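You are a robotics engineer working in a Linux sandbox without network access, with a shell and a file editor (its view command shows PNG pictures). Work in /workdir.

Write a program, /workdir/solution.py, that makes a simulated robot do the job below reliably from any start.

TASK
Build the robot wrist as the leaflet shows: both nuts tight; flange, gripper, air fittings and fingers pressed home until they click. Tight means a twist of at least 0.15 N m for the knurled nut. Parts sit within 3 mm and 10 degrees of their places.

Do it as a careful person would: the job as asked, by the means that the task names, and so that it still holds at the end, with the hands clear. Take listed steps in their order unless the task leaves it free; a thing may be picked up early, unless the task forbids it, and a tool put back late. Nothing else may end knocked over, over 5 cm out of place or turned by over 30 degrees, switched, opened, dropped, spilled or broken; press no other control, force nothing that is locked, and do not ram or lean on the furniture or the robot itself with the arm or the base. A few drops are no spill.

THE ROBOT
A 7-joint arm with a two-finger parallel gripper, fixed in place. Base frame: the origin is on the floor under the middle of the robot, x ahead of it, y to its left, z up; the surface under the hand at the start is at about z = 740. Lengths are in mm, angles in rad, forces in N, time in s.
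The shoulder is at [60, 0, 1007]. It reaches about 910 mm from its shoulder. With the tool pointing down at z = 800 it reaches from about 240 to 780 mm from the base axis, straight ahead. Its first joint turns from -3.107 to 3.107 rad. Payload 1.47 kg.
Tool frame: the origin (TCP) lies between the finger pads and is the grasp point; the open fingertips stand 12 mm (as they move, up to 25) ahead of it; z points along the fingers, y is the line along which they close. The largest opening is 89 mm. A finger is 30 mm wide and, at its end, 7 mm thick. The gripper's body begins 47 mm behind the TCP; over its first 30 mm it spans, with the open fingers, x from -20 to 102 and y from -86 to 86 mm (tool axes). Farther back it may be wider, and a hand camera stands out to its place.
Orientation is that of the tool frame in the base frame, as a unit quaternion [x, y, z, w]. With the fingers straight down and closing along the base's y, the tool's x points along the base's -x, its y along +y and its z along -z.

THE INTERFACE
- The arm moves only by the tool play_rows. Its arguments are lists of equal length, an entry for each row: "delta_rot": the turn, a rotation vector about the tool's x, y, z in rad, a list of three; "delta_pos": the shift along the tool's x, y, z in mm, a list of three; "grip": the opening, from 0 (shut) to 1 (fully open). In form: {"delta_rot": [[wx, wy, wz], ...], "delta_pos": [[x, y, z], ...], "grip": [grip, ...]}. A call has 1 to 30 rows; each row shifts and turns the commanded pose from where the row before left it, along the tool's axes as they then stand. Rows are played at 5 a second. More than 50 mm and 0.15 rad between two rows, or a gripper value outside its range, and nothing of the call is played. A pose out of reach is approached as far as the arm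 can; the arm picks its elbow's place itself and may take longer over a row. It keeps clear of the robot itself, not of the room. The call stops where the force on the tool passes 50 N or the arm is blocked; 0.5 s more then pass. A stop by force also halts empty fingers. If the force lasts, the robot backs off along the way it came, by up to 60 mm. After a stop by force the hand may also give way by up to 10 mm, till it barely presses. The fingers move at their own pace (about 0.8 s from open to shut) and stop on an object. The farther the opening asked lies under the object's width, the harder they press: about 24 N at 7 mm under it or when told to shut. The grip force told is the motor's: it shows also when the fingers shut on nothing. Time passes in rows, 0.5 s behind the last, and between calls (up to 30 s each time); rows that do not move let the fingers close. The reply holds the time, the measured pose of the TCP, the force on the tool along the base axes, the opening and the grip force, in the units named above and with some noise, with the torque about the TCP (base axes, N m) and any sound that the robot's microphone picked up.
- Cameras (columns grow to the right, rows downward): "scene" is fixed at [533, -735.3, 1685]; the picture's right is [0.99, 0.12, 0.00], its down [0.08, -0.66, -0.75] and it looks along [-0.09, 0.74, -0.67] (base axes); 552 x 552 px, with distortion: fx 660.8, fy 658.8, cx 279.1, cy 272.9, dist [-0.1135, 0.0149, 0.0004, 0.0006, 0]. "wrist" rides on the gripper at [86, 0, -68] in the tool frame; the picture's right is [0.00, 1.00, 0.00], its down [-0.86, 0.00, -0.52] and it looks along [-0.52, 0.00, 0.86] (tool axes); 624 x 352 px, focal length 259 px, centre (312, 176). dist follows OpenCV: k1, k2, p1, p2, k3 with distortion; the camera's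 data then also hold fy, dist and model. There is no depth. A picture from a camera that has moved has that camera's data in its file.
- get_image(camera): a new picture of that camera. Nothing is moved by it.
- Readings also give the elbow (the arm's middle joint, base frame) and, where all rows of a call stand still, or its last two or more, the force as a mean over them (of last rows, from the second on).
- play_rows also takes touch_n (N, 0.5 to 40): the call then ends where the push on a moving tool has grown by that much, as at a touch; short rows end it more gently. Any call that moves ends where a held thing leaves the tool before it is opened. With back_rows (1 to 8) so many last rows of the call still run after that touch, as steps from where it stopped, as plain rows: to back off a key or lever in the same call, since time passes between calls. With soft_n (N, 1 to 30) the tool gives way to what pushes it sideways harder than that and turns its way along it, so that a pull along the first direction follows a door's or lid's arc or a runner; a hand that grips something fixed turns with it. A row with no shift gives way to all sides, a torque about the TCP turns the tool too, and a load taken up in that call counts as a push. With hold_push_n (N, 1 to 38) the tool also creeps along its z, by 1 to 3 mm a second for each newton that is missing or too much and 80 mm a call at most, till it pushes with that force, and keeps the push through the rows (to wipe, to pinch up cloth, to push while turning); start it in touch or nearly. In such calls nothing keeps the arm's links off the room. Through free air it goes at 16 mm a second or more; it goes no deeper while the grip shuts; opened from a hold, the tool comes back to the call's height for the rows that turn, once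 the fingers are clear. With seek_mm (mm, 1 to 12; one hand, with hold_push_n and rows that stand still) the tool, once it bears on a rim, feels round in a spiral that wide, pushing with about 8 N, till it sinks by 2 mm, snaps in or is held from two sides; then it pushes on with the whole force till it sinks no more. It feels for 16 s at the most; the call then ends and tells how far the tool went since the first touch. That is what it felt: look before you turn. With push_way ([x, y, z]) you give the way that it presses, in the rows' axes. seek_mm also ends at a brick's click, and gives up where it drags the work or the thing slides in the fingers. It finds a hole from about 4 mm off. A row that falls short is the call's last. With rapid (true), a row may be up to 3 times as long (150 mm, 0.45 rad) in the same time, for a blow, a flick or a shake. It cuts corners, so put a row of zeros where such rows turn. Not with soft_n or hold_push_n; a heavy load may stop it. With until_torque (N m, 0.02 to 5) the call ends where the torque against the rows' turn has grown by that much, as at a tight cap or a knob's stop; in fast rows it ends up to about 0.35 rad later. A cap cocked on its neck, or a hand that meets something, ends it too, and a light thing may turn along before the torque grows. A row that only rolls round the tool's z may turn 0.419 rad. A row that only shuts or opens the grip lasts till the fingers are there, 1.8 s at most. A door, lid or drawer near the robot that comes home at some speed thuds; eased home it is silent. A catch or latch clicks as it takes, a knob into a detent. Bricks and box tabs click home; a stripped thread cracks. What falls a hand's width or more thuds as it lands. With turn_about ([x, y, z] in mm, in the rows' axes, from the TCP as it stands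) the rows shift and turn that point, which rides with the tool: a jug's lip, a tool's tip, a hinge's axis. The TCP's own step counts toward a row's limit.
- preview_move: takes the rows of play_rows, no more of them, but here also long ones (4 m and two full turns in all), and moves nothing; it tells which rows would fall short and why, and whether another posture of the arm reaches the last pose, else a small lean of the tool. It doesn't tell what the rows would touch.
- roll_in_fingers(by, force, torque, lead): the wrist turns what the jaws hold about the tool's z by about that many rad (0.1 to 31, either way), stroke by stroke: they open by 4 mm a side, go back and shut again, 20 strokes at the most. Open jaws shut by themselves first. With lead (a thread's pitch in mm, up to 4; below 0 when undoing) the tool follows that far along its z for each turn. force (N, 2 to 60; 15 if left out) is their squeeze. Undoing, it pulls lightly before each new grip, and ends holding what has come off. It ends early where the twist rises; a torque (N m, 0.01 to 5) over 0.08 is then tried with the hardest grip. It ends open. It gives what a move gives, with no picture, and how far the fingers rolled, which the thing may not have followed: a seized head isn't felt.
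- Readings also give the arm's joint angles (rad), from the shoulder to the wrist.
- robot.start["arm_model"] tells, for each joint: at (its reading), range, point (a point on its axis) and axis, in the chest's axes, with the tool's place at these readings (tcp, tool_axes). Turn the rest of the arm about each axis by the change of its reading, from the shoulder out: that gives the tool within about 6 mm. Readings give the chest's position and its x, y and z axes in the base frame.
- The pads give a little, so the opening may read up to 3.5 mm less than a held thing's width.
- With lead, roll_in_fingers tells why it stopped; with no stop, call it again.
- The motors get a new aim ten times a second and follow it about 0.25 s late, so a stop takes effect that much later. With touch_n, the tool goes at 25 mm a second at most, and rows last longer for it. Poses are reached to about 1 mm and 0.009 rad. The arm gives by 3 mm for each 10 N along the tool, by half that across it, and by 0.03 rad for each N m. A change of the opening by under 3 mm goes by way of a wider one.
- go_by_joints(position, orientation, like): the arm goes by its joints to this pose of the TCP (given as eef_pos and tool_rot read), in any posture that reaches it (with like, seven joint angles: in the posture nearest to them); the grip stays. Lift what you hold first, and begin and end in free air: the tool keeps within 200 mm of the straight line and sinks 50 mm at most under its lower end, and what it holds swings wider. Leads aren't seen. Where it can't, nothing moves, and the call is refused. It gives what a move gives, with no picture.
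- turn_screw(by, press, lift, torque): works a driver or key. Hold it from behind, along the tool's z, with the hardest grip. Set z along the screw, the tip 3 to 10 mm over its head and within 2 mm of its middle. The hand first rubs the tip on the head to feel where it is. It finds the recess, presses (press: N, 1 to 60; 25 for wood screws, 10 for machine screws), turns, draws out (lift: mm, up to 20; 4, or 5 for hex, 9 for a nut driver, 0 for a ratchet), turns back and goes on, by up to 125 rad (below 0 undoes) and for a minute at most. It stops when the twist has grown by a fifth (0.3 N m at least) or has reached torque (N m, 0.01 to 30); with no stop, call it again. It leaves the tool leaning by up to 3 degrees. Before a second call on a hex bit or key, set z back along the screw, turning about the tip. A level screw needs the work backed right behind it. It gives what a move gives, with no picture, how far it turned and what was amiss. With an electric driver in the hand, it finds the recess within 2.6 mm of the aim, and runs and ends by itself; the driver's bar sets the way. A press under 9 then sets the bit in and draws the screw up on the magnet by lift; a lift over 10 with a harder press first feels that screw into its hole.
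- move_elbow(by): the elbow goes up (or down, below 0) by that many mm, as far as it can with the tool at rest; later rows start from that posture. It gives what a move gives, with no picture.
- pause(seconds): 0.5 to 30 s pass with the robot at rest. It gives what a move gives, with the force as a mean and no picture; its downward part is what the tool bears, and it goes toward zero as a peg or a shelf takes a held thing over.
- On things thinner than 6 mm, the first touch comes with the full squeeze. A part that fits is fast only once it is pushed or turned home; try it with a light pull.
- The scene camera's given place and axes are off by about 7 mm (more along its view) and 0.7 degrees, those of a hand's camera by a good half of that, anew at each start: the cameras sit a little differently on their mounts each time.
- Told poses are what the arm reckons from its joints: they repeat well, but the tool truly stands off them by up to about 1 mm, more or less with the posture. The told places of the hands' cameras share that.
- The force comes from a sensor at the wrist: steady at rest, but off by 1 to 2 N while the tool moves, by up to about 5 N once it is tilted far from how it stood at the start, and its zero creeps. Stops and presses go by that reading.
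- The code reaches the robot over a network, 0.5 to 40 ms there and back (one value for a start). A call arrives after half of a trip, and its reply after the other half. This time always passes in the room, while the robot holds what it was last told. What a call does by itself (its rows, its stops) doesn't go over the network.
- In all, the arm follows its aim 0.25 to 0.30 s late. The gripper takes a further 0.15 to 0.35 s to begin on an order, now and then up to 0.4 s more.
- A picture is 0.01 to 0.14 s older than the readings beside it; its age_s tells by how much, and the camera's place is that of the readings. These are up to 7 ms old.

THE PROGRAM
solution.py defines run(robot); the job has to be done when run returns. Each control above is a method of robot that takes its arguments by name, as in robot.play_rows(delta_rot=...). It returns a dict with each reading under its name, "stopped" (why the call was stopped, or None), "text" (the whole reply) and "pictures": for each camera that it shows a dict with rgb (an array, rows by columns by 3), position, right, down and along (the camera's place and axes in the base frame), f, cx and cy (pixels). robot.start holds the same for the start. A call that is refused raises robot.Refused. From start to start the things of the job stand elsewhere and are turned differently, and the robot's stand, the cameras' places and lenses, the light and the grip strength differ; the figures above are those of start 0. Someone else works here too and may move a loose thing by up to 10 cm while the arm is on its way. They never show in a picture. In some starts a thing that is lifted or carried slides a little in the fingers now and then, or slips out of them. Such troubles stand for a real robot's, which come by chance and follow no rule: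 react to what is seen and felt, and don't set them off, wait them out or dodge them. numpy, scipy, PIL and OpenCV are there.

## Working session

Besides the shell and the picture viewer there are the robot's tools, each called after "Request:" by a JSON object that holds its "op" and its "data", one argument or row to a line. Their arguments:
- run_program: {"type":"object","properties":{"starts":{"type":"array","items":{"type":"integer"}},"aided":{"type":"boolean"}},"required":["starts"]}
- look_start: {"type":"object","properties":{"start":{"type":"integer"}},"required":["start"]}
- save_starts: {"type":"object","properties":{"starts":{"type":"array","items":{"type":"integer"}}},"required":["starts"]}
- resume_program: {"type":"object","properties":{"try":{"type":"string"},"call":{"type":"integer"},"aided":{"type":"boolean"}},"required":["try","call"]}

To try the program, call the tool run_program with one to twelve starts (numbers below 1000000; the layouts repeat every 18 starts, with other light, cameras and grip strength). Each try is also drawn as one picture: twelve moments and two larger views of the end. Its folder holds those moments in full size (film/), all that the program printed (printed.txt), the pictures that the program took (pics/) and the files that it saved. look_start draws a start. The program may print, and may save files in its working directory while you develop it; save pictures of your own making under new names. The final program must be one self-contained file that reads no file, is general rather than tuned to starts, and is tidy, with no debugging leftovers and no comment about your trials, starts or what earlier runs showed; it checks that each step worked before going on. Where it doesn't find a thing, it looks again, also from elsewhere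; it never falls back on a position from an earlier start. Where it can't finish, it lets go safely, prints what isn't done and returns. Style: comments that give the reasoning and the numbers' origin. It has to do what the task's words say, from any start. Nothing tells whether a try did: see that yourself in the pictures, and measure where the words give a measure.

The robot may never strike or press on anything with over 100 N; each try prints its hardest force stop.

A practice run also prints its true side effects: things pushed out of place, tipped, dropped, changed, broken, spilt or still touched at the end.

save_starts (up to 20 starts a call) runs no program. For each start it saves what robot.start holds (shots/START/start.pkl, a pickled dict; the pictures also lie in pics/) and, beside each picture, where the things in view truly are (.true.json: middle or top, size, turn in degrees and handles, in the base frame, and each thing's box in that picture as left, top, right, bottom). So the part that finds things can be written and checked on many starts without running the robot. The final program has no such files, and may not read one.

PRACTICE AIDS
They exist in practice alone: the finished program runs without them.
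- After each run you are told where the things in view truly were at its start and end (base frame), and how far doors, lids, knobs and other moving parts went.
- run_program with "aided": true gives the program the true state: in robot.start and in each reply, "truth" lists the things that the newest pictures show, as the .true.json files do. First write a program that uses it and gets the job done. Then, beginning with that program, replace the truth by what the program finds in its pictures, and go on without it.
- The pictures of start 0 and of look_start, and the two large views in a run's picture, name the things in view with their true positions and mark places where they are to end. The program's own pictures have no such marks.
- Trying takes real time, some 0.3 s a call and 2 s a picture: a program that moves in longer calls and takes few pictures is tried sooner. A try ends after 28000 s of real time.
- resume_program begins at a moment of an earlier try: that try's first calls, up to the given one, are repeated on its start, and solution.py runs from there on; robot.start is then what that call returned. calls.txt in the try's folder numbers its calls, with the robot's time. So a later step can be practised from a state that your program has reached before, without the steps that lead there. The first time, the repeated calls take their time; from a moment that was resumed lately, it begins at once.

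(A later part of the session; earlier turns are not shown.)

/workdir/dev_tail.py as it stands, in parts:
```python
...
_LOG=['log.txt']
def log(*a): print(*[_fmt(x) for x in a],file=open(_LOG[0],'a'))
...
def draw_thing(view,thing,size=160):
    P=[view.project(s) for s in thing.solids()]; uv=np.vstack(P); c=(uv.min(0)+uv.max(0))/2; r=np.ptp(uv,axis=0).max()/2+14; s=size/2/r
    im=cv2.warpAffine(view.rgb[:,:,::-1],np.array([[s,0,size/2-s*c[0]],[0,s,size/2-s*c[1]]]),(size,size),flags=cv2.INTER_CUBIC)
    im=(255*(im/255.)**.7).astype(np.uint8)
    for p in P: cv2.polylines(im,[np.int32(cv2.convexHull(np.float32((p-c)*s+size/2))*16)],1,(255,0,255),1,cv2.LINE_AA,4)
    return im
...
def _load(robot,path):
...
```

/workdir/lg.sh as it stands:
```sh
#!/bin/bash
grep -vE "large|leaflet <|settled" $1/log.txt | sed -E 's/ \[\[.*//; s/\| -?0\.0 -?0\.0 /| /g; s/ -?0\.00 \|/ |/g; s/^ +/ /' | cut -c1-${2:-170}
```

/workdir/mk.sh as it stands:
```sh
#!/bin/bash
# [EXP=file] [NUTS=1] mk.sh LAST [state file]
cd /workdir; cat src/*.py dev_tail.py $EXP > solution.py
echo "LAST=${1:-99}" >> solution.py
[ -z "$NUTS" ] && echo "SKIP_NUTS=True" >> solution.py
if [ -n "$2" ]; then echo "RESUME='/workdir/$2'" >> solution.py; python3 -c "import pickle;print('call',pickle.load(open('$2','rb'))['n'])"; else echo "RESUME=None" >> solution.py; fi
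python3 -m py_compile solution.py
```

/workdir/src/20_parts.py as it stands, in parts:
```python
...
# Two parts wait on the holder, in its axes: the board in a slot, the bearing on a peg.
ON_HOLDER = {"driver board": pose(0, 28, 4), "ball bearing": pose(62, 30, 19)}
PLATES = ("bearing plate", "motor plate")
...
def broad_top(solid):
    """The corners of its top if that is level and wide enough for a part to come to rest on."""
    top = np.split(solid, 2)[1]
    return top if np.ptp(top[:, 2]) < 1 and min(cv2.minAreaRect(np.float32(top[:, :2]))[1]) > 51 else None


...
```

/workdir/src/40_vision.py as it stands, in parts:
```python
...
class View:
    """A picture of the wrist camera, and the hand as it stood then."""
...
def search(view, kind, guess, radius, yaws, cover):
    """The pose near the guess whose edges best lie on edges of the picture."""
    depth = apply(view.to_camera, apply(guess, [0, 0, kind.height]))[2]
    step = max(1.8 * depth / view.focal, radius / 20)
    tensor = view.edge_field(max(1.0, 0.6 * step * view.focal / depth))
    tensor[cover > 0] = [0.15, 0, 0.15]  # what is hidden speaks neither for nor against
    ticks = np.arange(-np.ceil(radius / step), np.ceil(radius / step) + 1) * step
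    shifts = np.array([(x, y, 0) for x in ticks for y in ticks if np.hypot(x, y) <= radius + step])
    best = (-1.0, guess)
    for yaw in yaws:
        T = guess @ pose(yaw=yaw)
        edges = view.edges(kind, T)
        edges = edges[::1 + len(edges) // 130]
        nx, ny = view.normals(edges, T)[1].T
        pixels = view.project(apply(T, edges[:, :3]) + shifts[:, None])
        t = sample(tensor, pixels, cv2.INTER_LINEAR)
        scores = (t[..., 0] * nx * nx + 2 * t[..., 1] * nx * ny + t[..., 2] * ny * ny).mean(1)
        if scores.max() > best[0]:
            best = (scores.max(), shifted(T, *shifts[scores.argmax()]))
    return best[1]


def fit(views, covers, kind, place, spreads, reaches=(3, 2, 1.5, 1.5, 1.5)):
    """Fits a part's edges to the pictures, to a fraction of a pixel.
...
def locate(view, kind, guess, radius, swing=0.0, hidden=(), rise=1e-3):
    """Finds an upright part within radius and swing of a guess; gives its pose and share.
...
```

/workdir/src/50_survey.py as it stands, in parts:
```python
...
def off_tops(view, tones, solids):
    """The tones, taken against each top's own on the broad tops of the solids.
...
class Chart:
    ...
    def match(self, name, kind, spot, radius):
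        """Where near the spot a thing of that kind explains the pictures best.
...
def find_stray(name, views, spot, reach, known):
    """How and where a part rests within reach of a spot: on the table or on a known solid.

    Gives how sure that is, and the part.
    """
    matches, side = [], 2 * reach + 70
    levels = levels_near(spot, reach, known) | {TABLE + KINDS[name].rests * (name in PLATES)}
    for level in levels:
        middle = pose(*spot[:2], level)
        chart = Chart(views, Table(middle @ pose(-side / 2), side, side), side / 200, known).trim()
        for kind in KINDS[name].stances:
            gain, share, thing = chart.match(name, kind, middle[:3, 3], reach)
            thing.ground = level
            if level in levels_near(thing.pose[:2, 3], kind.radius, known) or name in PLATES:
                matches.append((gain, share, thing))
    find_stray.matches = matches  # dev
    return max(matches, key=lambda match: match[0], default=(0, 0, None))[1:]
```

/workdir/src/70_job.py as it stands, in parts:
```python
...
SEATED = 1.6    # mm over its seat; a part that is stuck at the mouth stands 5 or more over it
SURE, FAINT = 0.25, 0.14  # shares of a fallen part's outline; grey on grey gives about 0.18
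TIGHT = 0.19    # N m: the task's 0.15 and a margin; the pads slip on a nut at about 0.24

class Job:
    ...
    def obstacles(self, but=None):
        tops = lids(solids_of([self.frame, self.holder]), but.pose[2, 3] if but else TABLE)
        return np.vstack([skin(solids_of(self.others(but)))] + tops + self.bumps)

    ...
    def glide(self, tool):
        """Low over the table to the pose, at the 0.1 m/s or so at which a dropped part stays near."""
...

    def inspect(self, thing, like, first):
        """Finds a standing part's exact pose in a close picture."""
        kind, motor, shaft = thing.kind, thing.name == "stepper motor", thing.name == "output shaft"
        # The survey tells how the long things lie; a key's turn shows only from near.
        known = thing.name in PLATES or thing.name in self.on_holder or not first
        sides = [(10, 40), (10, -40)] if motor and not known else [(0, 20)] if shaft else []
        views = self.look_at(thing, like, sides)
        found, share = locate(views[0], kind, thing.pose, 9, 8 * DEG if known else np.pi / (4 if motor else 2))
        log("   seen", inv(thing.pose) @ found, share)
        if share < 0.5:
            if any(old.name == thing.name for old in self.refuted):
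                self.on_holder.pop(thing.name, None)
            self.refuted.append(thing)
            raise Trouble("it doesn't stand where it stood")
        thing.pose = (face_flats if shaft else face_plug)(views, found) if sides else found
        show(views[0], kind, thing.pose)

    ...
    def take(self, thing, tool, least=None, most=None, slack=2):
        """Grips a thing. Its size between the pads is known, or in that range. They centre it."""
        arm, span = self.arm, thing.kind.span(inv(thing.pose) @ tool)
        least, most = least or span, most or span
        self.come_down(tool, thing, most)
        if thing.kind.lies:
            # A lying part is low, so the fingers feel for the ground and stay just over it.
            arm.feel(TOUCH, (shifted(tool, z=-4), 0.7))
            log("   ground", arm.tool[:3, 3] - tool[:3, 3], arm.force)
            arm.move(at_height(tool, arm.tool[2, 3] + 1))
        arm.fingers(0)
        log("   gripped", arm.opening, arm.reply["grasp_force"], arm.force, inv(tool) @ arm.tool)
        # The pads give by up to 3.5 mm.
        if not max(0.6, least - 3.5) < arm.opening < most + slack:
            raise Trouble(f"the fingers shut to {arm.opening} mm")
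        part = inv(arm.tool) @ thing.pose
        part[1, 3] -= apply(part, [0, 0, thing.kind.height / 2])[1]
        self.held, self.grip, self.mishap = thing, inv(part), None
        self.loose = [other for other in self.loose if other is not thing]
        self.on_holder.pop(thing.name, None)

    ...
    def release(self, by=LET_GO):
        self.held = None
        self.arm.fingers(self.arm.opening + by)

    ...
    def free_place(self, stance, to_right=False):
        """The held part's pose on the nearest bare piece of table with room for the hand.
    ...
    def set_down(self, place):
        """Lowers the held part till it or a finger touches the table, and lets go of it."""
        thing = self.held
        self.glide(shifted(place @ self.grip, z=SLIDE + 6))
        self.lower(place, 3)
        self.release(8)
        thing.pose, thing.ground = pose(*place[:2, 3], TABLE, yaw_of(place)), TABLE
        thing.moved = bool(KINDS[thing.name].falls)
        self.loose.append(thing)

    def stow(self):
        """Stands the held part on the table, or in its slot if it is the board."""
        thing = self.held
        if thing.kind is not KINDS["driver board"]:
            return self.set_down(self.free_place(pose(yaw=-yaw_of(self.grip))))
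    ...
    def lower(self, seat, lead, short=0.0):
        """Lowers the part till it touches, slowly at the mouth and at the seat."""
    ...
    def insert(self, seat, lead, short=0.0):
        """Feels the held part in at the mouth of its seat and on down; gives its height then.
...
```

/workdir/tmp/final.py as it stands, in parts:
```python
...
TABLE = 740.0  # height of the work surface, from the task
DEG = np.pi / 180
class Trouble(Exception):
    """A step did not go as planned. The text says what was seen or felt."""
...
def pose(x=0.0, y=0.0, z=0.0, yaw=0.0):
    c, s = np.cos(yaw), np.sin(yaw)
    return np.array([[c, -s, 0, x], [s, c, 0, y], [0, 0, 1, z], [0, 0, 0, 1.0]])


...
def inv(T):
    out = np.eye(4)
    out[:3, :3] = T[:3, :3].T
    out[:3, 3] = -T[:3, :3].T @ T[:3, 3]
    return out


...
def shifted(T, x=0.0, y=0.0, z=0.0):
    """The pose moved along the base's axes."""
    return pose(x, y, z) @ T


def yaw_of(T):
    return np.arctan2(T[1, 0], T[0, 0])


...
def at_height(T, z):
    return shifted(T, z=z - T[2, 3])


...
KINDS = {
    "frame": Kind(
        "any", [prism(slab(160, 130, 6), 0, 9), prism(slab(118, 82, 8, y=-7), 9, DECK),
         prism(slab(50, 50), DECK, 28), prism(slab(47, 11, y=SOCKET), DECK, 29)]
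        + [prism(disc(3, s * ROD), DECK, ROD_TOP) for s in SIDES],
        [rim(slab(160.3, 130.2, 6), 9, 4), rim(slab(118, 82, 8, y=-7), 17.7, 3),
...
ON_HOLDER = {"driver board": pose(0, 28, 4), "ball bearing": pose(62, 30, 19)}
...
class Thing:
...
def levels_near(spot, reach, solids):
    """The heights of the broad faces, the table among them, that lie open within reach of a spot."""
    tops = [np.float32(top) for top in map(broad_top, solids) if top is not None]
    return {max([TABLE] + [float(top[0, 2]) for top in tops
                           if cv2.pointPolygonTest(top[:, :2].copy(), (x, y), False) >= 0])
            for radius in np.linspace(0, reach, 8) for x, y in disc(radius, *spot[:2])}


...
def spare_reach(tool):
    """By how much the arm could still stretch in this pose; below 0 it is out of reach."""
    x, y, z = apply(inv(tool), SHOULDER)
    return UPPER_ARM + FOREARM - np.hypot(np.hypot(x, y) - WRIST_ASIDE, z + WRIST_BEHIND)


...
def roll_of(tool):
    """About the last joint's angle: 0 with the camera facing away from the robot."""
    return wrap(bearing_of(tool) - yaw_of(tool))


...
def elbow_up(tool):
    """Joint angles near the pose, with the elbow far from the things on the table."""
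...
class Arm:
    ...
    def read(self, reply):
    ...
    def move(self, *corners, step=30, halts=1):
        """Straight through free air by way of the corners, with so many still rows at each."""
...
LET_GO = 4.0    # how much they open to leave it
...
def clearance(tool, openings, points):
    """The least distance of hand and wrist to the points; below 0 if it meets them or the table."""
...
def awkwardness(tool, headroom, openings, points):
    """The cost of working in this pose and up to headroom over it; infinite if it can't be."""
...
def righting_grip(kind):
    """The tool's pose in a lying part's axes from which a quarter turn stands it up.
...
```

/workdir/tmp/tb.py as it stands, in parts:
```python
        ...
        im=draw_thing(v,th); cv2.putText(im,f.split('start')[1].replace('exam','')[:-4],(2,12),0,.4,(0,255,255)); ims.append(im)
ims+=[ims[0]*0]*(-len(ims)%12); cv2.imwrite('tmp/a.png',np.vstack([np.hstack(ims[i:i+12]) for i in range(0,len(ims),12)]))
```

```bash
cd /workdir && for s in 4 17; do echo == $s; ./lg.sh runs/026_start$s 200 | grep -vE "route|mount|ground|touch" | head -70; done
```

```text
== 4
STOCK missing [] strays [] moved [] least 0.35 cpu 30
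SET [('driver board', 'table', 0, 0, 22), ('ball bearing', 'tip', 0, 0, 0), ('tool flange', 'frame', -65, 45, 60)] [351.0, 402.3, 1124.2]
DROP driver board 51
 seen <-0.78 1.08 | -0.6> 0.80
 grip: lean 0.00 -0.00 roll -72.32 gape 16.00 room 24.30
 gripped 1.80 24.20 [0.23 0.88 0.52] <0.30 0.39 -0.65 | -0.4 0.0 -0.1>
DROPPED from <93.00 649.70 817.90 | 130.3 123.8 0.2>
STOCK missing [] strays [] moved [('driver board', 1, array([ 27., 652.]))] least 0.36 cpu 56
RIGHT driver board 94 139.70
 examined driver board <27.76 651.70 740.00 | -3.1> off 0.60 ['s1 z0 7491/0.51', 's2 z0 5693/0.34', 's0 z0 1301/0.12'] cpu 59
 true driver board [-0.78  0.26  4.  ] z 4.00 yaw -93.00 tilt 90
 contacts
 [-0.04 -0.12]
 [-0.04 -0.14]]
 grip: lean 0.00 -0.00 roll -84.04 gape 16.00 room 41.72
 gripped 16.10 27.90 [ 0.01 -0.11  2.66] <0.09 0.40 0.23 | -0.2 0.2 -0.2>
 examined driver board <25.19 649.67 740.00 | -87.7> off 0.60 ['s1 z0 4426/0.30', 's2 z0 3040/0.19', 's0 z0 837/0.08'] cpu 62
 true driver board [-0.38 -1.18  4.  ] z 4.00 yaw -177.00 tilt 90
 contacts
 [-0.01 -0.01]
 [-0.05 -0.13]]
 grip: lean 60.00 -0.00 roll 0.74 gape 16.00 room 38.49
 gripped 16.10 28.10 [ 2.06  0.77 -0.47] <-0.94 -0.29 0.18 | 0.1 -0.1 0.1>
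 now [-6.63  5.1   0.78]
 now [1.17 2.26 5.54]
 now [0.57 1.74 4.07]
 now [1.45 2.11 1.5 ]
 contacts
 seen <-0.75 -0.35 | 0.1> 0.67
UP driver board 325.40 <313.95 622.60 744.00 | -40.6> [([312.0, 621.0, 765.0], 1)]
DROP ball bearing 150
 seen <0.16 -0.48 | -0.0> 0.77
 grip: lean 0.00 -0.00 roll 45.00 gape 16.00 room 4.77
 gripped 25.50 27.90 [-0.23  0.31 -0.01] <-0.32 -0.09 0.04 | -0.1 -0.0 0.1>
STOCK missing [] strays [] moved [('ball bearing', 0, array([ 88., 534.]))] least 0.67 cpu 84
RIGHT ball bearing 195 385.30
 examined ball bearing <87.52 535.50 740.00 | 0.0> off 1.90 ['s0 z0 4581/0.61', 's1 z0 2849/0.47'] cpu 85
 true ball bearing [-0.52 -0.5   4.  ] z 4.00 yaw 40.00 tilt 0
 seen <-0.27 -1.64 | 0.0> 0.81
UP ball bearing 425.60 <87.25 533.85 740.00 | 0.0> [([87.0, 535.0, 744.0], 0)]
DROP tool flange 207
 seen <-0.85 -0.23 | 10.4> 0.86
 grip: lean 0.00 -0.00 roll 0.00 gape 16.00 room 21.13
 gripped 39.20 27.50 [-0.19  0.26 -0.08] <0.05 0.28 0.43 | -0.1 0.2 -0.1>
DROPPED from <436.20 506.10 825.80 | -160.5 -80.9 -0.2>
STOCK missing ['tool flange'] strays [] moved [] least 0.71 cpu 108
 searched tool flange <474.50 444.05 760.00 | 0.0> off 73.29 ['s0 z20 7/0.00'] cpu 117
 true tool flange [-38.5   66.95  -1.  ] z 19.00 yaw 130.00 tilt 0
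 searched tool flange <480.14 430.61 760.00 | 0.0> off 10.18 ['s0 z20 6/0.00'] cpu 124
 true tool flange [-44.14  80.39  -1.  ] z 19.00 yaw 130.00 tilt 0
 searched tool flange <173.61 572.91 740.00 | 135.0> off 124.39 ['s0 z0 -235/-0.08'] cpu 128
 true tool flange [-229.32 -141.76   19.  ] z 19.00 yaw 130.00 tilt 0
 searched tool flange <595.68 253.97 740.00 | 0.0> off 5.74 ['s0 z0 -448/-0.15', 's0 z18 -473/-0.16', 's0 z20 -501/-0.17'] cpu 134
RIGHT tool flange 315 623.20
TROUBLE tool flange it is not in sight <594.50 248.30 898.00 | -31.1 -177.3 -0.2> 623.20
STOCK missing ['tool flange'] strays [] moved [] least 0.78 cpu 155
 searched tool flange <477.60 451.80 749.00 | 0.0> off 68.62 ['s0 z9 15/0.00', 's0 z20 12/0.00'] cpu 162
 true tool flange [-41.6  59.2  10. ] z 19.00 yaw 130.00 tilt 0
 searched tool flange <476.95 425.91 760.00 | 101.2> off 11.36 ['s0 z20 5/0.00'] cpu 168
 true tool flange [91.44 23.57 -1.  ] z 19.00 yaw 130.00 tilt 0
 searched tool flange <173.45 576.01 740.00 | 0.0> off 123.76 ['s0 z0 -243/-0.09'] cpu 172
 true tool flange [262.55 -65.01  19.  ] z 19.00 yaw 130.00 tilt 0
 searched tool flange <600.33 250.87 740.00 | 146.2> off 6.20 ['s0 z0 -444/-0.15', 's0 z18 -497/-0.17', 's0 z20 -516/-0.17'] cpu 178
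RIGHT tool flange 414 797.80
TROUBLE tool flange it is not in sight <594.60 248.60 897.90 | 103.0 -147.5 0.2> 797.80
STOCK missing ['tool flange'] strays [] moved [] least 0.76 cpu 200
 searched tool flange <482.25 440.95 760.00 | 0.0> off 80.13 ['s0 z20 5/0.00'] cpu 208
 true tool flange [-46.25  70.05  -1.  ] z 19.00 yaw 130.00 tilt 0
 searched tool flange <476.86 425.89 760.00 | 101.2> off 11.36 ['s0 z20 7/0.00', 's0 z9 3/0.00'] cpu 214
 true tool flange [91.45 23.47 -1.  ] z 19.00 yaw 130.00 tilt 0
== 17
STOCK missing [] strays [] moved [] least 0.37 cpu 31
SET [('gripper body', 'tip', 0, 0, 0), ('long spacer', 'tip', 0, 0, 0), ('driver board', 'frame', 0, -55, 60)] [369.1, 27.8, 1084.8]
DROP gripper body 51
 seen <-2.06 0.29 | 3.3> 0.93
 grip: lean 0.00 -0.00 roll 54.23 gape 16.00 room 50.00
 gripped 46.00 27.10 [-0.26 -0.09  0.06] <0.14 0.20 -0.35 | 0.1 0.1 -0.1>
STOCK missing [] strays [] moved [('gripper body', 0, array([ 23., 507.]))] least 0.54 cpu 56
RIGHT gripper body 96 149.30
 examined gripper body <23.13 506.76 740.00 | 93.9> off 0.60 ['s0 z0 35052/0.56', 's2 z0 27292/0.38', 's1 z0 27122/0.32'] cpu 62
 true gripper body [-0.69  1.18 15.  ] z 15.00 yaw -85.00 tilt 0
 seen <-0.43 -0.53 | 0.5> 0.95
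UP gripper body 198.30 <23.68 506.37 740.00 | 94.4> [([22.0, 506.0, 755.0], 0)]
DROP long spacer 108
 seen <0.06 -1.74 | 0.0> 0.98
 grip: lean 0.00 -0.00 roll 0.00 gape 16.00 room 22.22
 gripped 17.70 28.00 [-0.23 -0.15 -0.26] <-0.12 -0.18 0.05 | -0.1 0.1 -0.1>
STOCK missing [] strays [] moved [('long spacer', 1, array([174., 469.]))] least 0.70 cpu 86
RIGHT long spacer 153 254.60
 examined long spacer <173.21 470.84 740.00 | 77.7> off 2.16 ['s1 z0 7575/0.57', 's0 z0 4298/0.28'] cpu 88
 true long spacer [-0.87  0.03  9.  ] z 9.00 yaw 166.00 tilt 90
 grip: lean 60.00 -0.00 roll -1.29 gape 7.00 room -1.00
TROUBLE long spacer the fingers met something on their way down <169.00 454.00 771.00 | -102.1 -82.1 -59.0> 299.60
STOCK missing [] strays [] moved [('long spacer', 1, array([174., 472.]))] least 0.66 cpu 107
RIGHT long spacer 199 334.90
 examined long spacer <172.61 469.47 740.00 | 73.6> off 3.00 ['s1 z0 7689/0.64', 's0 z0 2778/0.22'] cpu 108
 true long spacer [ 0.62 -0.22  9.  ] z 9.00 yaw 166.00 tilt 90
 grip: lean 0.00 -0.00 roll -87.13 gape 7.00 room 4.22
 gripped 38.00 27.70 [-0.13 -0.55  0.35] <-0.20 -0.01 0.71 | 0.1 -0.1 -0.0>
 examined long spacer <140.22 584.85 740.00 | 81.8> off 2.40 ['s1 z0 7669/0.64', 's0 z0 4299/0.29'] cpu 110
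 true long spacer [-0.87  0.1   9.  ] z 9.00 yaw 172.00 tilt 90
 grip: lean 60.00 -0.00 roll 0.38 gape 16.00 room 8.53
 gripped 17.70 27.30 [ 0.03 -0.71  0.51] <-0.10 -0.38 -0.54 | -0.2 0.0 0.0>
 examined long spacer <135.06 555.11 740.00 | 0.0> off 1.20 ['s0 z0 2749/0.26', 's1 z0 -149/-0.01'] cpu 111
 true long spacer [-1.06 -0.11 19.  ] z 19.00 yaw 155.00 tilt 0
 seen <-0.22 -0.59 | 0.0> 0.96
UP long spacer 444.90 <134.84 554.52 740.00 | 0.0> [([413.0, 557.0, 759.0], 0), ([134.0, 555.0, 759.0], 0)]
DROP driver board 244
 seen <0.58 0.98 | -0.9> 0.84
 grip: lean 0.00 -0.00 roll -67.46 gape 16.00 room 24.30
 gripped 1.50 23.60 [-0.19 -0.85  1.49] <0.78 0.64 -1.65 | -0.1 0.2 -0.0>
 [heard 253] thud
DROPPED from <293.00 211.50 857.00 | -167.9 -64.8 -0.2>
STOCK missing ['driver board'] strays [] moved [] least 0.65 cpu 146
 searched driver board <194.70 107.20 740.00 | 0.0> off 143.33 ['s1 z0 0/0.00', 's2 z0 0/0.00', 's0 z0 0/0.00'] cpu 154
 true driver board [ 119.3  143.8 -736. ] z -736.00 yaw 157.00 tilt 90
 searched driver board <222.63 130.64 740.00 | 0.0> off 157.97 ['s1 z0 0/0.00', 's2 z0 0/0.00'] cpu 163
 true driver board [  91.37  120.36 -736.  ] z -736.00 yaw 157.00 tilt 90
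 searched driver board <360.90 496.19 740.00 | -74.5> off 75.69 ['s0 z0 -133/-0.10', 's0 z10 -227/-0.17', 's1 z10 -785/-0.39', 's2 z0 -877/-0.40'] cpu 169
 searched driver board <676.36 200.44 740.00 | -86.9> off 4.14 ['s0 z0 -47/-0.02', 's0 z18 -295/-0.19', 's1 z18 -501/-0.17', 's1 z20 -505/-0.16'] cpu 177
RIGHT driver board 351 651.20
TROUBLE driver board it is not in sight <676.70 196.40 897.80 | 42.8 174.7 0.0> 651.20
STOCK missing ['driver board'] strays [] moved [] least 0.65 cpu 203
 searched driver board <186.95 116.50 740.00 | 0.0> off 142.37 ['s1 z0 0/0.00', 's2 z0 0/0.00', 's0 z0 0/0.00'] cpu 212
 true driver board [ 127.05  134.5  -736.  ] z -736.00 yaw 157.00 tilt 90
 searched driver board <221.11 124.31 740.00 | 0.0> off 163.22 ['s2 z0 0/0.00', 's1 z0 0/0.00', 's0 z0 0/0.00'] cpu 220
 true driver board [  92.89  126.69 -736.  ] z -736.00 yaw 157.00 tilt 90
 searched driver board <360.90 496.37 740.00 | -74.5> off 75.69 ['s0 z0 -137/-0.10', 's0 z10 -222/-0.19', 's1 z10 -765/-0.37', 's2 z0 -856/-0.39'] cpu 225
 searched driver board <679.33 189.59 740.00 | 99.3> off 6.82 ['s0 z0 0/0.00', 's0 z18 -266/-0.14', 's0 z20 -302/-0.17', 's1 z20 -577/-0.19'] cpu 233
RIGHT driver board 450 843.30
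TROUBLE driver board it is not in sight <678.50 196.00 898.40 | -93.6 153.6 -0.2> 843.30
STOCK missing ['driver board'] strays [] moved [] least 0.82 cpu 258
 searched driver board <217.95 130.45 740.00 | 0.0> off 110.47 ['s1 z0 0/0.00', 's2 z0 0/0.00', 's0 z0 0/0.00'] cpu 266
 true driver board [  96.05  120.55 -736.  ] z -736.00 yaw 157.00 tilt 90
 searched driver board <222.70 122.89 740.00 | 171.8> off 163.12 ['s1 z0 0/0.00', 's2 z20 0/0.00', 's0 z0 0/0.00'] cpu 274
 true driver board [ -72.14 -139.8  -736.  ] z -736.00 yaw 157.00 tilt 90
 searched driver board <359.24 496.21 740.00 | -74.5> off 74.24 ['s0 z0 -154/-0.13', 's0 z10 -248/-0.21', 's1 z10 -859/-0.42', 's2 z10 -911/-0.44'] cpu 280
 searched driver board <676.36 192.69 740.00 | 86.9> off 3.69 ['s0 z0 -17/-0.01', 's0 z18 -269/-0.18', 's0 z20 -285/-0.19', 's1 z18 -526/-0.18'] cpu 289
RIGHT driver board 549 1033.60
TROUBLE driver board it is not in sight <676.30 196.50 897.70 | -93.3 153.8 0.0> 1033.60
GAVE UP the driver board could not be fitted
```

```bash
cd /workdir && grep -H "TROUBLE" runs/01[5-9]_*/log.txt runs/020_*/log.txt runs/02[34]_*/log.txt | cut -c6-170; ./lg.sh runs/023_start26 200 | sed -n '/STEP 1 /,/STEP 2 /p'
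```

```text
019_start0/log.txt:TROUBLE ball bearing the arm met something: the held thing left the tool; the commanded pose is now the measured one
019_start0/log.txt:TROUBLE ball bearing it is not where it was
019_start0/log.txt:TROUBLE ball bearing it is not where it was
019_start0/log.txt:TROUBLE ball bearing it is not where it was
019_start0/log.txt:TROUBLE ball bearing it is not in sight
019_start14/log.txt:TROUBLE ball bearing it stops 3 mm over its seat
019_start14/log.txt:TROUBLE ball bearing it is not in sight
019_start14/log.txt:TROUBLE ball bearing it is not in sight
019_start14/log.txt:TROUBLE ball bearing it is not in sight
019_start14/log.txt:TROUBLE ball bearing it is not in sight
019_start16/log.txt:TROUBLE stepper motor the arm met something: the held thing left the tool; the commanded pose is now the measured one
019_start16/log.txt:TROUBLE stepper motor it is not where it was
019_start16/log.txt:TROUBLE long spacer it is not in sight
019_start16/log.txt:TROUBLE long spacer it is not in sight
019_start16/log.txt:TROUBLE long spacer it is not in sight
019_start16/log.txt:TROUBLE long spacer it is not in sight
019_start16/log.txt:TROUBLE long spacer it is not in sight
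019_start9/log.txt:TROUBLE stepper motor the arm fell short of its aim
019_start9/log.txt:TROUBLE knurled nut the fingers shut to 0.0 mm
019_start9/log.txt:TROUBLE knurled nut it doesn't come tight
023_start19/log.txt:TROUBLE long spacer there is no room to set it down <510.70 42.70 764.50 | 179.8 6.7 0.0> 396.60
023_start19/log.txt:TROUBLE long spacer there is no room to set it down <559.20 19.90 764.00 | 179.9 6.1 0.2> 474.20
023_start19/log.txt:TROUBLE long spacer there is no room to set it down <560.10 19.40 764.40 | 179.8 6.5 0.2> 553.40
023_start21/log.txt:TROUBLE driver board the arm stopped on its way: stopped in row 14: the held thing left the tool; the commanded pose is now the measured one <397
023_start21/log.txt:TROUBLE driver board it is not in sight <870.50 -4.50 961.90 | -143.1 -59.2 -54.7> 154.90
023_start21/log.txt:TROUBLE driver board it is not in sight <254.10 484.60 967.60 | -150.3 -62.5 -41.9> 203.30
023_start24/log.txt:TROUBLE stepper motor it doesn't stand where it stood <426.90 438.40 879.40 | 157.9 86.3 0.0> 281.20
023_start24/log.txt:TROUBLE stepper motor it is not where it was <472.20 472.30 829.00 | 155.6 90.3 0.2> 342.30
023_start24/log.txt:TROUBLE stepper motor it is not where it was <472.50 473.30 829.30 | 155.7 90.1 -0.4> 417.80
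023_start24/log.txt:TROUBLE short spacer there is no room to set it down <270.20 471.40 765.90 | 147.7 102.7 0.0> 503.80
023_start24/log.txt:TROUBLE output shaft it won't stand up <353.10 367.60 765.50 | -161.9 -78.4 -0.0> 846.70
023_start24/log.txt:TROUBLE output shaft it won't stand up <353.20 367.90 765.70 | -162.4 -77.3 -0.0> 1120.50
023_start24/log.txt:TROUBLE output shaft it won't stand up <353.50 368.90 765.70 | -162.3 -77.6 -0.0> 1404.20
023_start26/log.txt:TROUBLE knurled nut it doesn't stand where it stood <452.20 52.90 790.90 | -167.8 -64.8 -0.4> 89.70
023_start26/log.txt:TROUBLE driver board it doesn't stand where it stood <501.70 503.50 823.80 | 86.1 157.8 -0.2> 195.90
023_start26/log.txt:TROUBLE long spacer it doesn't stand where it stood <286.60 466.80 855.30 | 152.4 95.5 0.2> 282.00
023_start26/log.txt:TROUBLE driver board there is no room to set it down <247.70 608.50 765.00 | -151.2 -97.6 -0.2> 520.90
023_start26/log.txt:TROUBLE long spacer there is no room to set it down <503.50 193.20 765.70 | 175.7 38.7 0.0> 660.80
023_start26/log.txt:TROUBLE long spacer there is no room to set it down <520.10 197.60 766.10 | -175.9 -38.3 -0.0> 736.60
023_start26/log.txt:TROUBLE long spacer there is no room to set it down <518.30 198.70 765.90 | 175.8 38.1 0.0> 815.70
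024_start20/log.txt:TROUBLE output shaft it doesn't stand where it stood <134.10 365.40 815.80 | 99.0 150.3 -0.2> 333.10
024_start25/log.txt:TROUBLE stepper motor the arm stopped on its way: it fell short <530.90 467.00 821.70 | -160.1 81.1 0.5> 137.90
024_start25/log.txt:TROUBLE air fitting it doesn't stand where it stood <303.90 371.50 808.70 | 158.2 85.4 0.0> 738.80
024_start25/log.txt:TROUBLE air fitting it doesn't stand where it stood <327.00 311.50 798.70 | -163.3 -75.4 0.2> 784.40
024_start25/log.txt:TROUBLE gripper finger it doesn't stand where it stood <184.50 415.00 819.70 | -180.0 -0.2 0.4> 908.60
024_start28/log.txt:TROUBLE stepper motor it doesn't stand where it stood <563.70 235.60 828.70 | -76.1 -163.0 -0.0> 100.50
024_start28/log.txt:TROUBLE output shaft it doesn't stand where it stood <181.60 445.40 816.10 | -168.5 -62.7 -0.0> 420.70
024_start28/log.txt:TROUBLE air fitting it doesn't stand where it stood <183.10 303.00 799.20 | -149.1 -100.6 -0.2> 780.00
024_start29/log.txt:TROUBLE motor plate the arm stopped on its way: stopped in row 7: the held thing left the tool; the commanded pose is now the measured one <660.3
024_start29/log.txt:TROUBLE knurled nut it stops 6 mm over its seat <440.20 189.00 875.30 | -175.1 -39.7 -0.7> 597.70
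024_start30/log.txt:TROUBLE output shaft it stops 8 mm over its seat <432.00 323.00 862.70 | -176.9 -32.0 -0.0> 376.60
024_start30/log.txt:TROUBLE short spacer the fingers shut to 0.0 mm <335.40 417.00 769.60 | -179.9 5.4 0.2> 522.50
024_start30/log.txt:TROUBLE gripper finger it doesn't stand where it stood <522.00 510.20 821.00 | -99.7 -145.6 -3.4> 1330.60
024_start30/log.txt:TROUBLE gripper finger it is not where it was <436.10 593.00 816.80 | -42.2 171.2 1.6> 1384.30
024_start31/log.txt:TROUBLE output shaft it doesn't stand where it stood <173.40 251.70 815.50 | 133.6 120.6 -0.4> 334.40
024_start31/log.txt:TROUBLE air fitting it doesn't stand where it stood <331.50 82.30 799.20 | 178.0 26.1 0.0> 694.90
024_start31/log.txt:TROUBLE gripper finger it doesn't stand where it stood <34.50 360.10 819.90 | -173.8 -46.8 0.2> 809.40
024_start31/log.txt:TROUBLE gripper finger it doesn't stand where it stood <434.10 302.40 820.00 | -127.1 -127.1 -0.2> 853.50
```

```bash
cd /workdir && ./lg.sh runs/026_start4 220 | sed -n '/gripped 16.10 28.10/,/UP driver/p'; ./lg.sh runs/026_start7 220 | grep -B4 -m1 "TROUBLE"; grep -n "fell short\|short" runs/026_start7/calls.txt | head; sed -n 128,140p runs/026_start7/calls.txt | cut -c1-150
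```

```text
 gripped 16.10 28.10 [ 2.06  0.77 -0.47] <-0.94 -0.29 0.18 | 0.1 -0.1 0.1>
 route 33 [47 52 56 60 63 74 66 75 73 71 68]
 touch [-0.07 -0.01  6.58] [-0.1 -0.4 -0.7]
 push 8 {'seek_mm': 2.5} [ 0.66 -1.29  6.85] {'the tool went since the first touch': [-6.2, 5.1, 0.2]}
 now [-6.63  5.1   0.78]
 touch [-0.04  0.56  7.94] [ 0.  -0.6  0.2]
 push 8 {'seek_mm': 2.5} [-0.23 -0.73  7.28] {'the tool went since the first touch': [0.2, 1.3, -2.5]}
 now [1.17 2.26 5.54]
 touch [-0.01 -0.49  5.7 ] [ 0.  -1.   0.6]
 push 8 {'seek_mm': 2.5} [ 0.14 -0.36  7.3 ] {'the tool went since the first touch': [-1.9, 0.6, -1.7]}
 now [0.57 1.74 4.07]
 touch [-0.51  0.34  4.32] [-0.3 -0.8  1.1]
 push 8 {'seek_mm': 2.5} [-0.22 -0.83  7.28] {'the tool went since the first touch': [1.6, -1.3, -2.4]}
 now [1.45 2.11 1.5 ]
 route 5 [84 84]
 route 9 [84 84 84]
 contacts
 seen <-0.75 -0.35 | 0.1> 0.67
UP driver board 325.40 <313.95 622.60 744.00 | -40.6> [([312.0, 621.0, 765.0], 1)]
 route 13 [80 53 55 54 52]
 ground [-0.66 -0.23 -1.78] [ 0.2 -1.4  3.1]
 gripped 36.00 25.00 [ 0.27  0.07 -0.3 ] <-0.93 -0.80 0.15 | 0.2 0.1 -0.1>
 route 22 [45 51 55 80 73 75 73 76]
TROUBLE driver board the arm stopped on its way: it fell short <303.80 554.20 815.30 | 157.3 53.2 -42.1> 247.00
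128 250.5 s play_rows
129 253.3 s play_rows
130 254.0 s play_rows
131 256.4 s play_rows
132 259.0 s go_by_joints
133 260.4 s play_rows
134 260.4 s get_image
135 261.6 s go_by_joints
136 262.5 s play_rows
137 262.6 s get_image
138 265.0 s go_by_joints
139 266.0 s play_rows
140 266.0 s get_image
```

```bash
cd /workdir && cat > tmp/t7.py <<'EOF'
import glob,sys,time,pickle,types
exec('\n'.join(open(f).read() for f in sorted(glob.glob('/workdir/src/*.py')))+open('dev_tail.py').read())
_LOG[0]='tmp/tp.log'
for f in sys.argv[1:]:
    job,k=_load(types.SimpleNamespace(Refused=None,start=None),f)
    job.loose=[t for t in job.loose if t.name!='driver board']
    B=KINDS['driver board']; pts=job.obstacles(); out=[]
    for st in B.stances[1:]:
        grip=inv(st.stance)@righting_grip(st)
        for yaw in (0,np.pi):
            T=job.holder.pose@ON_HOLDER['driver board']@pose(yaw=yaw)@grip
            out.append('a%.0f re%.0f ro%.0f be%.1f cl%.0f'%(awkwardness(T,20,[st.width+8],pts),spare_reach(T),roll_of(T)/DEG,elbow_up(T)[5],clearance(T,[st.width+8],pts)))
    print(f[5:16],' | '.join(out))
EOF
python3 tmp/t7.py runs/026_start7/state01.pkl runs/020_start[1-8]/state00.pkl runs/024_start*/state01.pkl
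```

```text
026_start7/ ainf re137 ro-154 be0.2 cl-9 | ainf re-135 ro24 be1.8 cl-12 | ainf re-127 ro24 be1.8 cl-12 | ainf re131 ro-154 be0.2 cl-4
020_start1/ ainf re297 ro-167 be-0.2 cl10 | ainf re5 ro12 be1.8 cl-0 | a10 re13 ro12 be1.7 cl3 | ainf re290 ro-167 be-0.2 cl9
020_start2/ a6 re229 ro-157 be-0.0 cl10 | ainf re-49 ro21 be1.8 cl3 | ainf re-41 ro22 be1.9 cl6 | a6 re222 ro-157 be0.0 cl9
020_start3/ ainf re260 ro-169 be-0.1 cl10 | ainf re-34 ro10 be1.9 cl3 | ainf re-26 ro11 be1.9 cl6 | ainf re253 ro-169 be-0.1 cl9
020_start4/ a6 re182 ro-162 be0.1 cl10 | ainf re-104 ro16 be1.9 cl3 | ainf re-96 ro17 be1.9 cl6 | a6 re176 ro-162 be0.1 cl9
020_start5/ a6 re257 ro-159 be-0.1 cl10 | ainf re-24 ro19 be1.9 cl1 | ainf re-16 ro20 be1.9 cl1 | a6 re251 ro-159 be-0.1 cl9
020_start6/ a7 re133 ro-155 be0.2 cl8 | ainf re-141 ro23 be1.8 cl3 | ainf re-134 ro23 be1.8 cl6 | a6 re127 ro-155 be0.2 cl9
020_start7/ ainf re137 ro-154 be0.2 cl-9 | ainf re-135 ro24 be1.8 cl-11 | ainf re-128 ro24 be1.8 cl-12 | ainf re131 ro-154 be0.2 cl-3
020_start8/ a6 re165 ro-159 be0.1 cl10 | ainf re-116 ro19 be1.9 cl-11 | ainf re-109 ro19 be1.9 cl-11 | a6 re159 ro-159 be0.1 cl9
024_start20 a6 re229 ro-157 be-0.0 cl10 | ainf re-49 ro21 be1.8 cl3 | ainf re-41 ro22 be1.9 cl6 | a6 re222 ro-157 be0.0 cl9
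024_start22 a6 re182 ro-162 be0.1 cl10 | ainf re-105 ro16 be1.9 cl3 | ainf re-97 ro17 be1.9 cl6 | a6 re175 ro-162 be0.1 cl9
024_start23 a6 re257 ro-159 be-0.1 cl10 | ainf re-24 ro19 be1.9 cl1 | ainf re-16 ro20 be1.9 cl1 | a6 re250 ro-159 be-0.1 cl9
024_start25 ainf re137 ro-154 be0.2 cl-10 | ainf re-135 ro24 be1.8 cl-12 | ainf re-128 ro24 be1.8 cl-12 | ainf re130 ro-154 be0.2 cl-4
024_start28 ainf re238 ro180 be-0.1 cl0 | ainf re-60 ro-0 be1.9 cl-5 | ainf re-53 ro-0 be1.9 cl-5 | ainf re231 ro180 be-0.1 cl3
024_start29 ainf re267 ro-166 be-0.1 cl2 | ainf re-24 ro13 be1.9 cl-12 | ainf re-16 ro13 be1.9 cl-12 | ainf re260 ro-166 be-0.1 cl1
024_start30 a6 re208 ro-151 be0.1 cl10 | ainf re-58 ro27 be1.8 cl3 | ainf re-50 ro27 be1.8 cl6 | a6 re202 ro-151 be0.1 cl9
024_start31 ainf re290 ro-172 be-0.2 cl10 | ainf re-6 ro7 be1.9 cl-12 | ainf re2 ro7 be1.8 cl-12 | ainf re283 ro-172 be-0.2 cl9
```

```bash
cd /workdir && python3 - <<'EOF'
def rep(p,a,b,n=1):
    s=open(p).read(); assert s.count(a)==n,(p,a,s.count(a)); open(p,'w').write(s.replace(a,b))
V='src/40_vision.py'; S='src/50_survey.py'; J='src/70_job.py'
rep(V,'''    step = max(1.8 * depth / view.focal, radius / 20)
''','''    step = max(1.8 * depth / view.focal, min(radius / 20, 2.0))
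''')
s=open(S).read()
s=s.rstrip('\n')+'''


def find_standing(name, views, spot, reach, known):
    """The same for an upright part on a known solid, by its edges: grey hardly shows on grey."""
    kind, best = KINDS[name], (0, None)
    covers = [np.uint8(off_tops(view, view.tones, known)[1] & (view.cover() > 0)) for view in views]
    for level in levels_near(spot, reach, known) - {TABLE}:
        for view, cover in zip(views[:2], covers):
            T = search(view, kind, pose(*spot[:2], level), reach, [0], cover)
            T = locate(view, kind, T, 3, np.pi / 2)[0]
            x, share = fit(views, covers, kind, lambda x: T @ pose(*x), (3, 3, 1, 0.1))
            if share > best[0] and level in levels_near(T[:2, 3], kind.radius, known):
                best = (share, Thing(name, T @ pose(*x), kind, level))
    return best


'''
open(S,'w').write(s)
EOF
cat > tmp/tst.py <<'EOF'
import glob,sys,time,pickle
exec('\n'.join(open(f).read() for f in sorted(glob.glob('/workdir/src/*.py')))+open('dev_tail.py').read())
_LOG[0]='tmp/tp.log'; ims=[]
for f in sys.argv[1:]:
    d=pickle.load(open(f,'rb')); views=[]
    if d['name'] not in('ball bearing','tool flange'): continue
    for v in d['views']:
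        w=View.__new__(View); vars(w).update(v); views.append(w)
        r,g,b=cv2.split(np.log(cv2.GaussianBlur(w.rgb.astype(np.float32),(0,0),0.6)+25)); w.tones=cv2.merge([(r+g+b)/3,3*(g-(r+b)/2),r-b])
    t0=time.time(); share,th=find_standing(d['name'],views[:4],d['spot'][:3,3],120 if d.get('what')=='searched' else 25,d['others'])
    print(f[5:],d.get('what','e')[0],d['name'],'%.2f'%share,th and th.pose[:3,3],[(t['centre'],t['tilt']) for t in d['truth']],'%.0fs'%(time.time()-t0))
    if th:
        for v in views[:2]:
            im=draw_thing(v,th); cv2.putText(im,f.split('start')[1].replace('exam','')[:-4],(2,12),0,.4,(0,255,255)); ims.append(im)
ims+=[ims[0]*0]*(-len(ims)%12); cv2.imwrite('tmp/a.png',np.vstack([np.hstack(ims[i:i+12]) for i in range(0,len(ims),12)]))
EOF
python3 tmp/tst.py $(ls runs/025_start1/exam*.pkl | head -9) $(ls runs/026_start4/exam*.pkl | head -9) $(ls runs/026_start7/exam*.pkl | head -18) $(ls runs/025_start8/exam*.pkl | head -8)
```

```text
025_start1/exam0303.pkl s ball bearing 0.94 [386.45 424.72 749.8 ] [([387.0, 425.0, 755.0], 0)] 2s
025_start1/exam0319.pkl s ball bearing 0.94 [386.5  424.66 749.9 ] [([387.0, 425.0, 755.0], 0)] 1s
026_start4/exam0203.pkl e ball bearing 0.00 None [([87.0, 535.0, 744.0], 0)] 0s
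026_start4/exam0267.pkl s tool flange 0.74 [435.71 510.6  749.82] [([436.0, 511.0, 759.0], 0)] 3s
026_start4/exam0283.pkl s tool flange 0.86 [435.78 510.45 749.89] [([436.0, 511.0, 759.0], 0)] 2s
026_start4/exam0299.pkl s tool flange 0.33 [321.02 624.21 749.47] [([436.0, 511.0, 759.0], 0)] 1s
026_start4/exam0315.pkl s tool flange 0.45 [607.99 298.14 760.22] [] 2s
026_start4/exam0366.pkl s tool flange 0.77 [435.5  510.62 749.72] [([436.0, 511.0, 759.0], 0)] 2s
026_start4/exam0382.pkl s tool flange 0.86 [435.64 510.57 749.6 ] [([436.0, 511.0, 759.0], 0)] 2s
026_start7/exam0271.pkl s ball bearing 0.81 [355.66 607.45 750.3 ] [([356.0, 608.0, 755.0], 0)] 1s
026_start7/exam0343.pkl e ball bearing 0.80 [355.66 607.22 750.83] [([356.0, 608.0, 755.0], 0)] 1s
026_start7/exam0394.pkl s ball bearing 0.81 [355.4  607.43 750.79] [([356.0, 608.0, 755.0], 0)] 1s
026_start7/exam0410.pkl s ball bearing 0.87 [355.49 607.27 750.86] [([356.0, 608.0, 755.0], 0)] 1s
026_start7/exam0426.pkl s ball bearing 0.46 [495.59 451.73 748.92] [] 2s
025_start8/exam0255.pkl s tool flange 0.33 [483.15 332.68 759.98] [([485.0, 334.0, 769.0], 41)] 2s
025_start8/exam0271.pkl s tool flange 0.44 [542.17 270.72 749.02] [([485.0, 334.0, 769.0], 41)] 2s
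025_start8/exam0287.pkl s tool flange 0.36 [512.99 501.78 749.2 ] [] 1s
025_start8/exam0303.pkl s tool flange 0.21 [759.51 239.64 759.66] [] 2s
```

View /workdir/tmp/a.png

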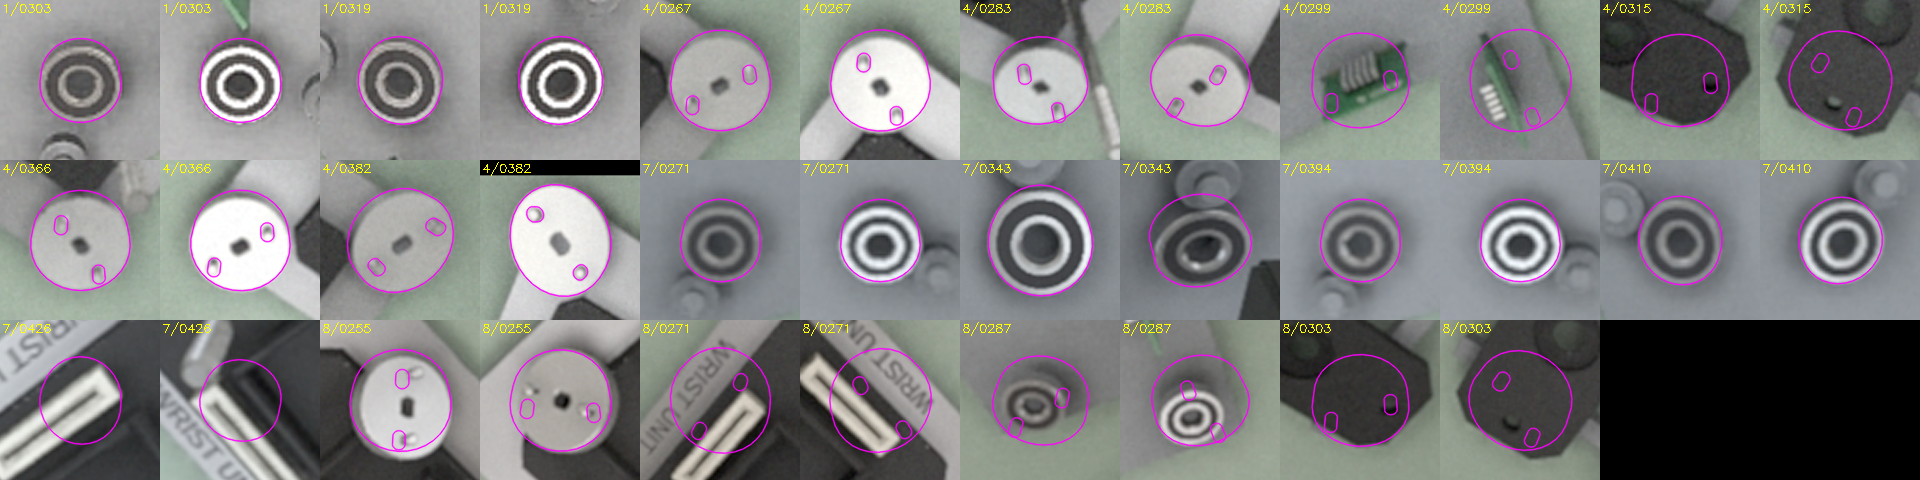

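```bash
cd /workdir && python3 - <<'EOF'
def rep(p,a,b,n=1):
    s=open(p).read(); assert s.count(a)==n,(p,a,s.count(a)); open(p,'w').write(s.replace(a,b))
V='src/40_vision.py'; S='src/50_survey.py'; J='src/70_job.py'
rep(S,'''    covers = [np.uint8(off_tops(view, view.tones, known)[1] & (view.cover() > 0)) for view in views]
''','''    covers = [view.cover([solid for solid in known if broad_top(solid) is None]) for view in views]
''')
rep(S,'''    return max(matches, key=lambda match: match[0], default=(0, 0, None))[1:]
''','''    if KINDS[name].colour == "grey":
        share, thing = find_standing(name, views[:4], spot, reach, known)
        if share > 0.65:  # other things' edges reach about 0.45
            return share, thing
    return max(matches, key=lambda match: match[0], default=(0, 0, None))[1:]
''')
rep(J,'''SURE, FAINT = 0.25, 0.14  # shares of a fallen part's outline; grey on grey gives about 0.18
''','''SURE, FAINT = 0.25, 0.14  # shares of a fallen part's outline; at a slant it gives about 0.2
''')
rep(J,'''            if any(old.name == thing.name for old in self.refuted):
                self.on_holder.pop(thing.name, None)
            self.refuted.append(thing)
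            raise Trouble("it doesn't stand where it stood")
''','''            self.refute(thing, "it doesn't stand where it stood")
''')
rep(J,'''            self.refuted.append(thing)
            raise Trouble("it is not where it was")
''','''            self.refute(thing, "it is not where it was")
''')
rep(J,'''            raise Trouble(f"the fingers shut to {arm.opening} mm")
''','''            self.refute(thing, f"the fingers shut to {arm.opening} mm")
''')
rep(J,'''    def inspect(self, thing, like, first):''','''    def refute(self, thing, why):
        """A part isn't where it was taken to be. Once may mean that the holder has been moved."""
        if any(old.name == thing.name for old in self.refuted):
            self.on_holder.pop(thing.name, None)
        self.refuted.append(thing)
        raise Trouble(why)

    def inspect(self, thing, like, first):''')
rep(J,'''        thing = self.held
        if thing.kind is not KINDS["driver board"]:
            return self.set_down(self.free_place(pose(yaw=-yaw_of(self.grip))))
        points = self.obstacles()
        slot = min((self.holder.pose @ ON_HOLDER[thing.name] @ pose(yaw=yaw) for yaw in (0, np.pi)),
                   key=lambda T: awkwardness(T @ self.grip, 20, [self.arm.opening + 8], points))
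        self.glide(shifted(slot @ self.grip, z=25))
        self.insert(slot, 6)
        self.release(8)
        thing.pose, self.on_holder[thing.name] = slot, inv(self.holder.pose) @ slot
        self.loose.append(thing)
''','''        if self.held.kind is not KINDS["driver board"] or not self.reslot():
            self.set_down(self.free_place(pose(yaw=-yaw_of(self.grip))))

    def reslot(self):
        """Puts the board back in the holder's slot. True if it has gone in.

        Held by its edges, it would tip in the fingers if it were rubbed over the slot. So it
        is set down again and again, a little farther across, till it goes 6 mm deeper.
        """
        arm, board, points = self.arm, self.held, self.obstacles()
        slots = [self.holder.pose @ ON_HOLDER[board.name] @ pose(yaw=yaw) for yaw in (0, np.pi)]
        slots = [T for T in slots if spare_reach(shifted(T @ self.grip, z=25)) > 3
                 and clearance(T @ self.grip, [arm.opening + LET_GO], points) > 0]
        if not slots:
            return False
        slot, heights = min(slots, key=lambda T: abs(roll_of(T @ self.grip))), [6]
        self.glide(shifted(slot @ self.grip, z=25))
        for y in sorted(np.arange(-5, 6) * 0.7, key=abs):
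            aim = slot @ pose(y=y)
            arm.move(at_height(arm.aim, (aim @ self.grip)[2, 3] + 16), shifted(aim @ self.grip, z=16))
            heights.append(self.lower(aim, 6))
            if heights[-1] < max(heights) - 4:
                self.release()
                board.pose, self.on_holder[board.name] = aim, inv(self.holder.pose) @ aim
                self.loose.append(board)
                return True
        return False
''')
rep('src/20_parts.py','"driver board": pose(0, 28, 4)','"driver board": pose(0, 28.8, 4)')
EOF
grep -h -A3 "STEP 1 " runs/020_*/log.txt runs/024_*/log.txt | grep seen | cut -c1-80;  grep -h -A8 "STEP 1 " runs/024_*/log.txt | grep seen | cut -c1-80; sed -i "s/sets=\[\[('driver board','table',0,0,20).*/sets=[[('driver board','table',0,0,20),('ball bearing','holder',40,10,25)],/" tmp/e_drop2.py; python3 tmp/tst.py runs/026_start4/exam02[68]*.pkl runs/026_start7/exam0[23][74]*.pkl
```

```text
   seen <0.11 0.00 -0.00 | 0.0 0.0 0.6> 0.85
   seen <-0.19 0.80 0.00 | 0.0 0.0 -0.9> 0.72
   seen <-0.20 0.92 0.00 | 0.0 0.0 3.7> 0.76
   seen <0.34 1.40 0.00 | 0.0 0.0 -1.1> 0.85
   seen <-2.09 -0.48 -0.00 | 0.0 0.0 -0.2> 0.74
   seen <-1.13 0.48 -0.00 | 0.0 0.0 -1.2> 0.81
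   seen <0.37 0.52 0.00 | 0.0 0.0 -1.0> 0.84
   seen <1.76 0.98 -0.00 | 0.0 0.0 2.3> 0.68
   seen <0.11 0.00 -0.00 | 0.0 0.0 0.6> 0.85
   seen <-0.19 0.80 0.00 | 0.0 0.0 -0.9> 0.72
   seen <-0.20 0.92 0.00 | 0.0 0.0 3.7> 0.76
   seen <0.34 1.40 0.00 | 0.0 0.0 -1.1> 0.85
   seen <-2.09 -0.48 -0.00 | 0.0 0.0 -0.2> 0.74
   seen <-1.13 0.48 -0.00 | 0.0 0.0 -1.2> 0.81
   seen <0.37 0.52 0.00 | 0.0 0.0 -1.0> 0.84
   seen <1.76 0.98 -0.00 | 0.0 0.0 2.3> 0.68
026_start4/exam0267.pkl s tool flange 0.74 [435.71 510.6  749.83] [([436.0, 511.0, 759.0], 0)] 2s
026_start4/exam0283.pkl s tool flange 0.86 [435.8  510.46 749.9 ] [([436.0, 511.0, 759.0], 0)] 1s
026_start7/exam0271.pkl s ball bearing 0.77 [355.64 607.5  750.08] [([356.0, 608.0, 755.0], 0)] 0s
026_start7/exam0343.pkl e ball bearing 0.76 [355.69 607.23 750.89] [([356.0, 608.0, 755.0], 0)] 0s
```

```bash
cd /workdir && NUTS=1 ./mk.sh 99 && python3 mkfinal.py tmp/final.py && tail -3 solution.py
```

```text
unused def run
2046 lines; longest 113 over 110: 3
        log('FAILED',_tb.format_exc())
LAST=99
RESUME=None
```

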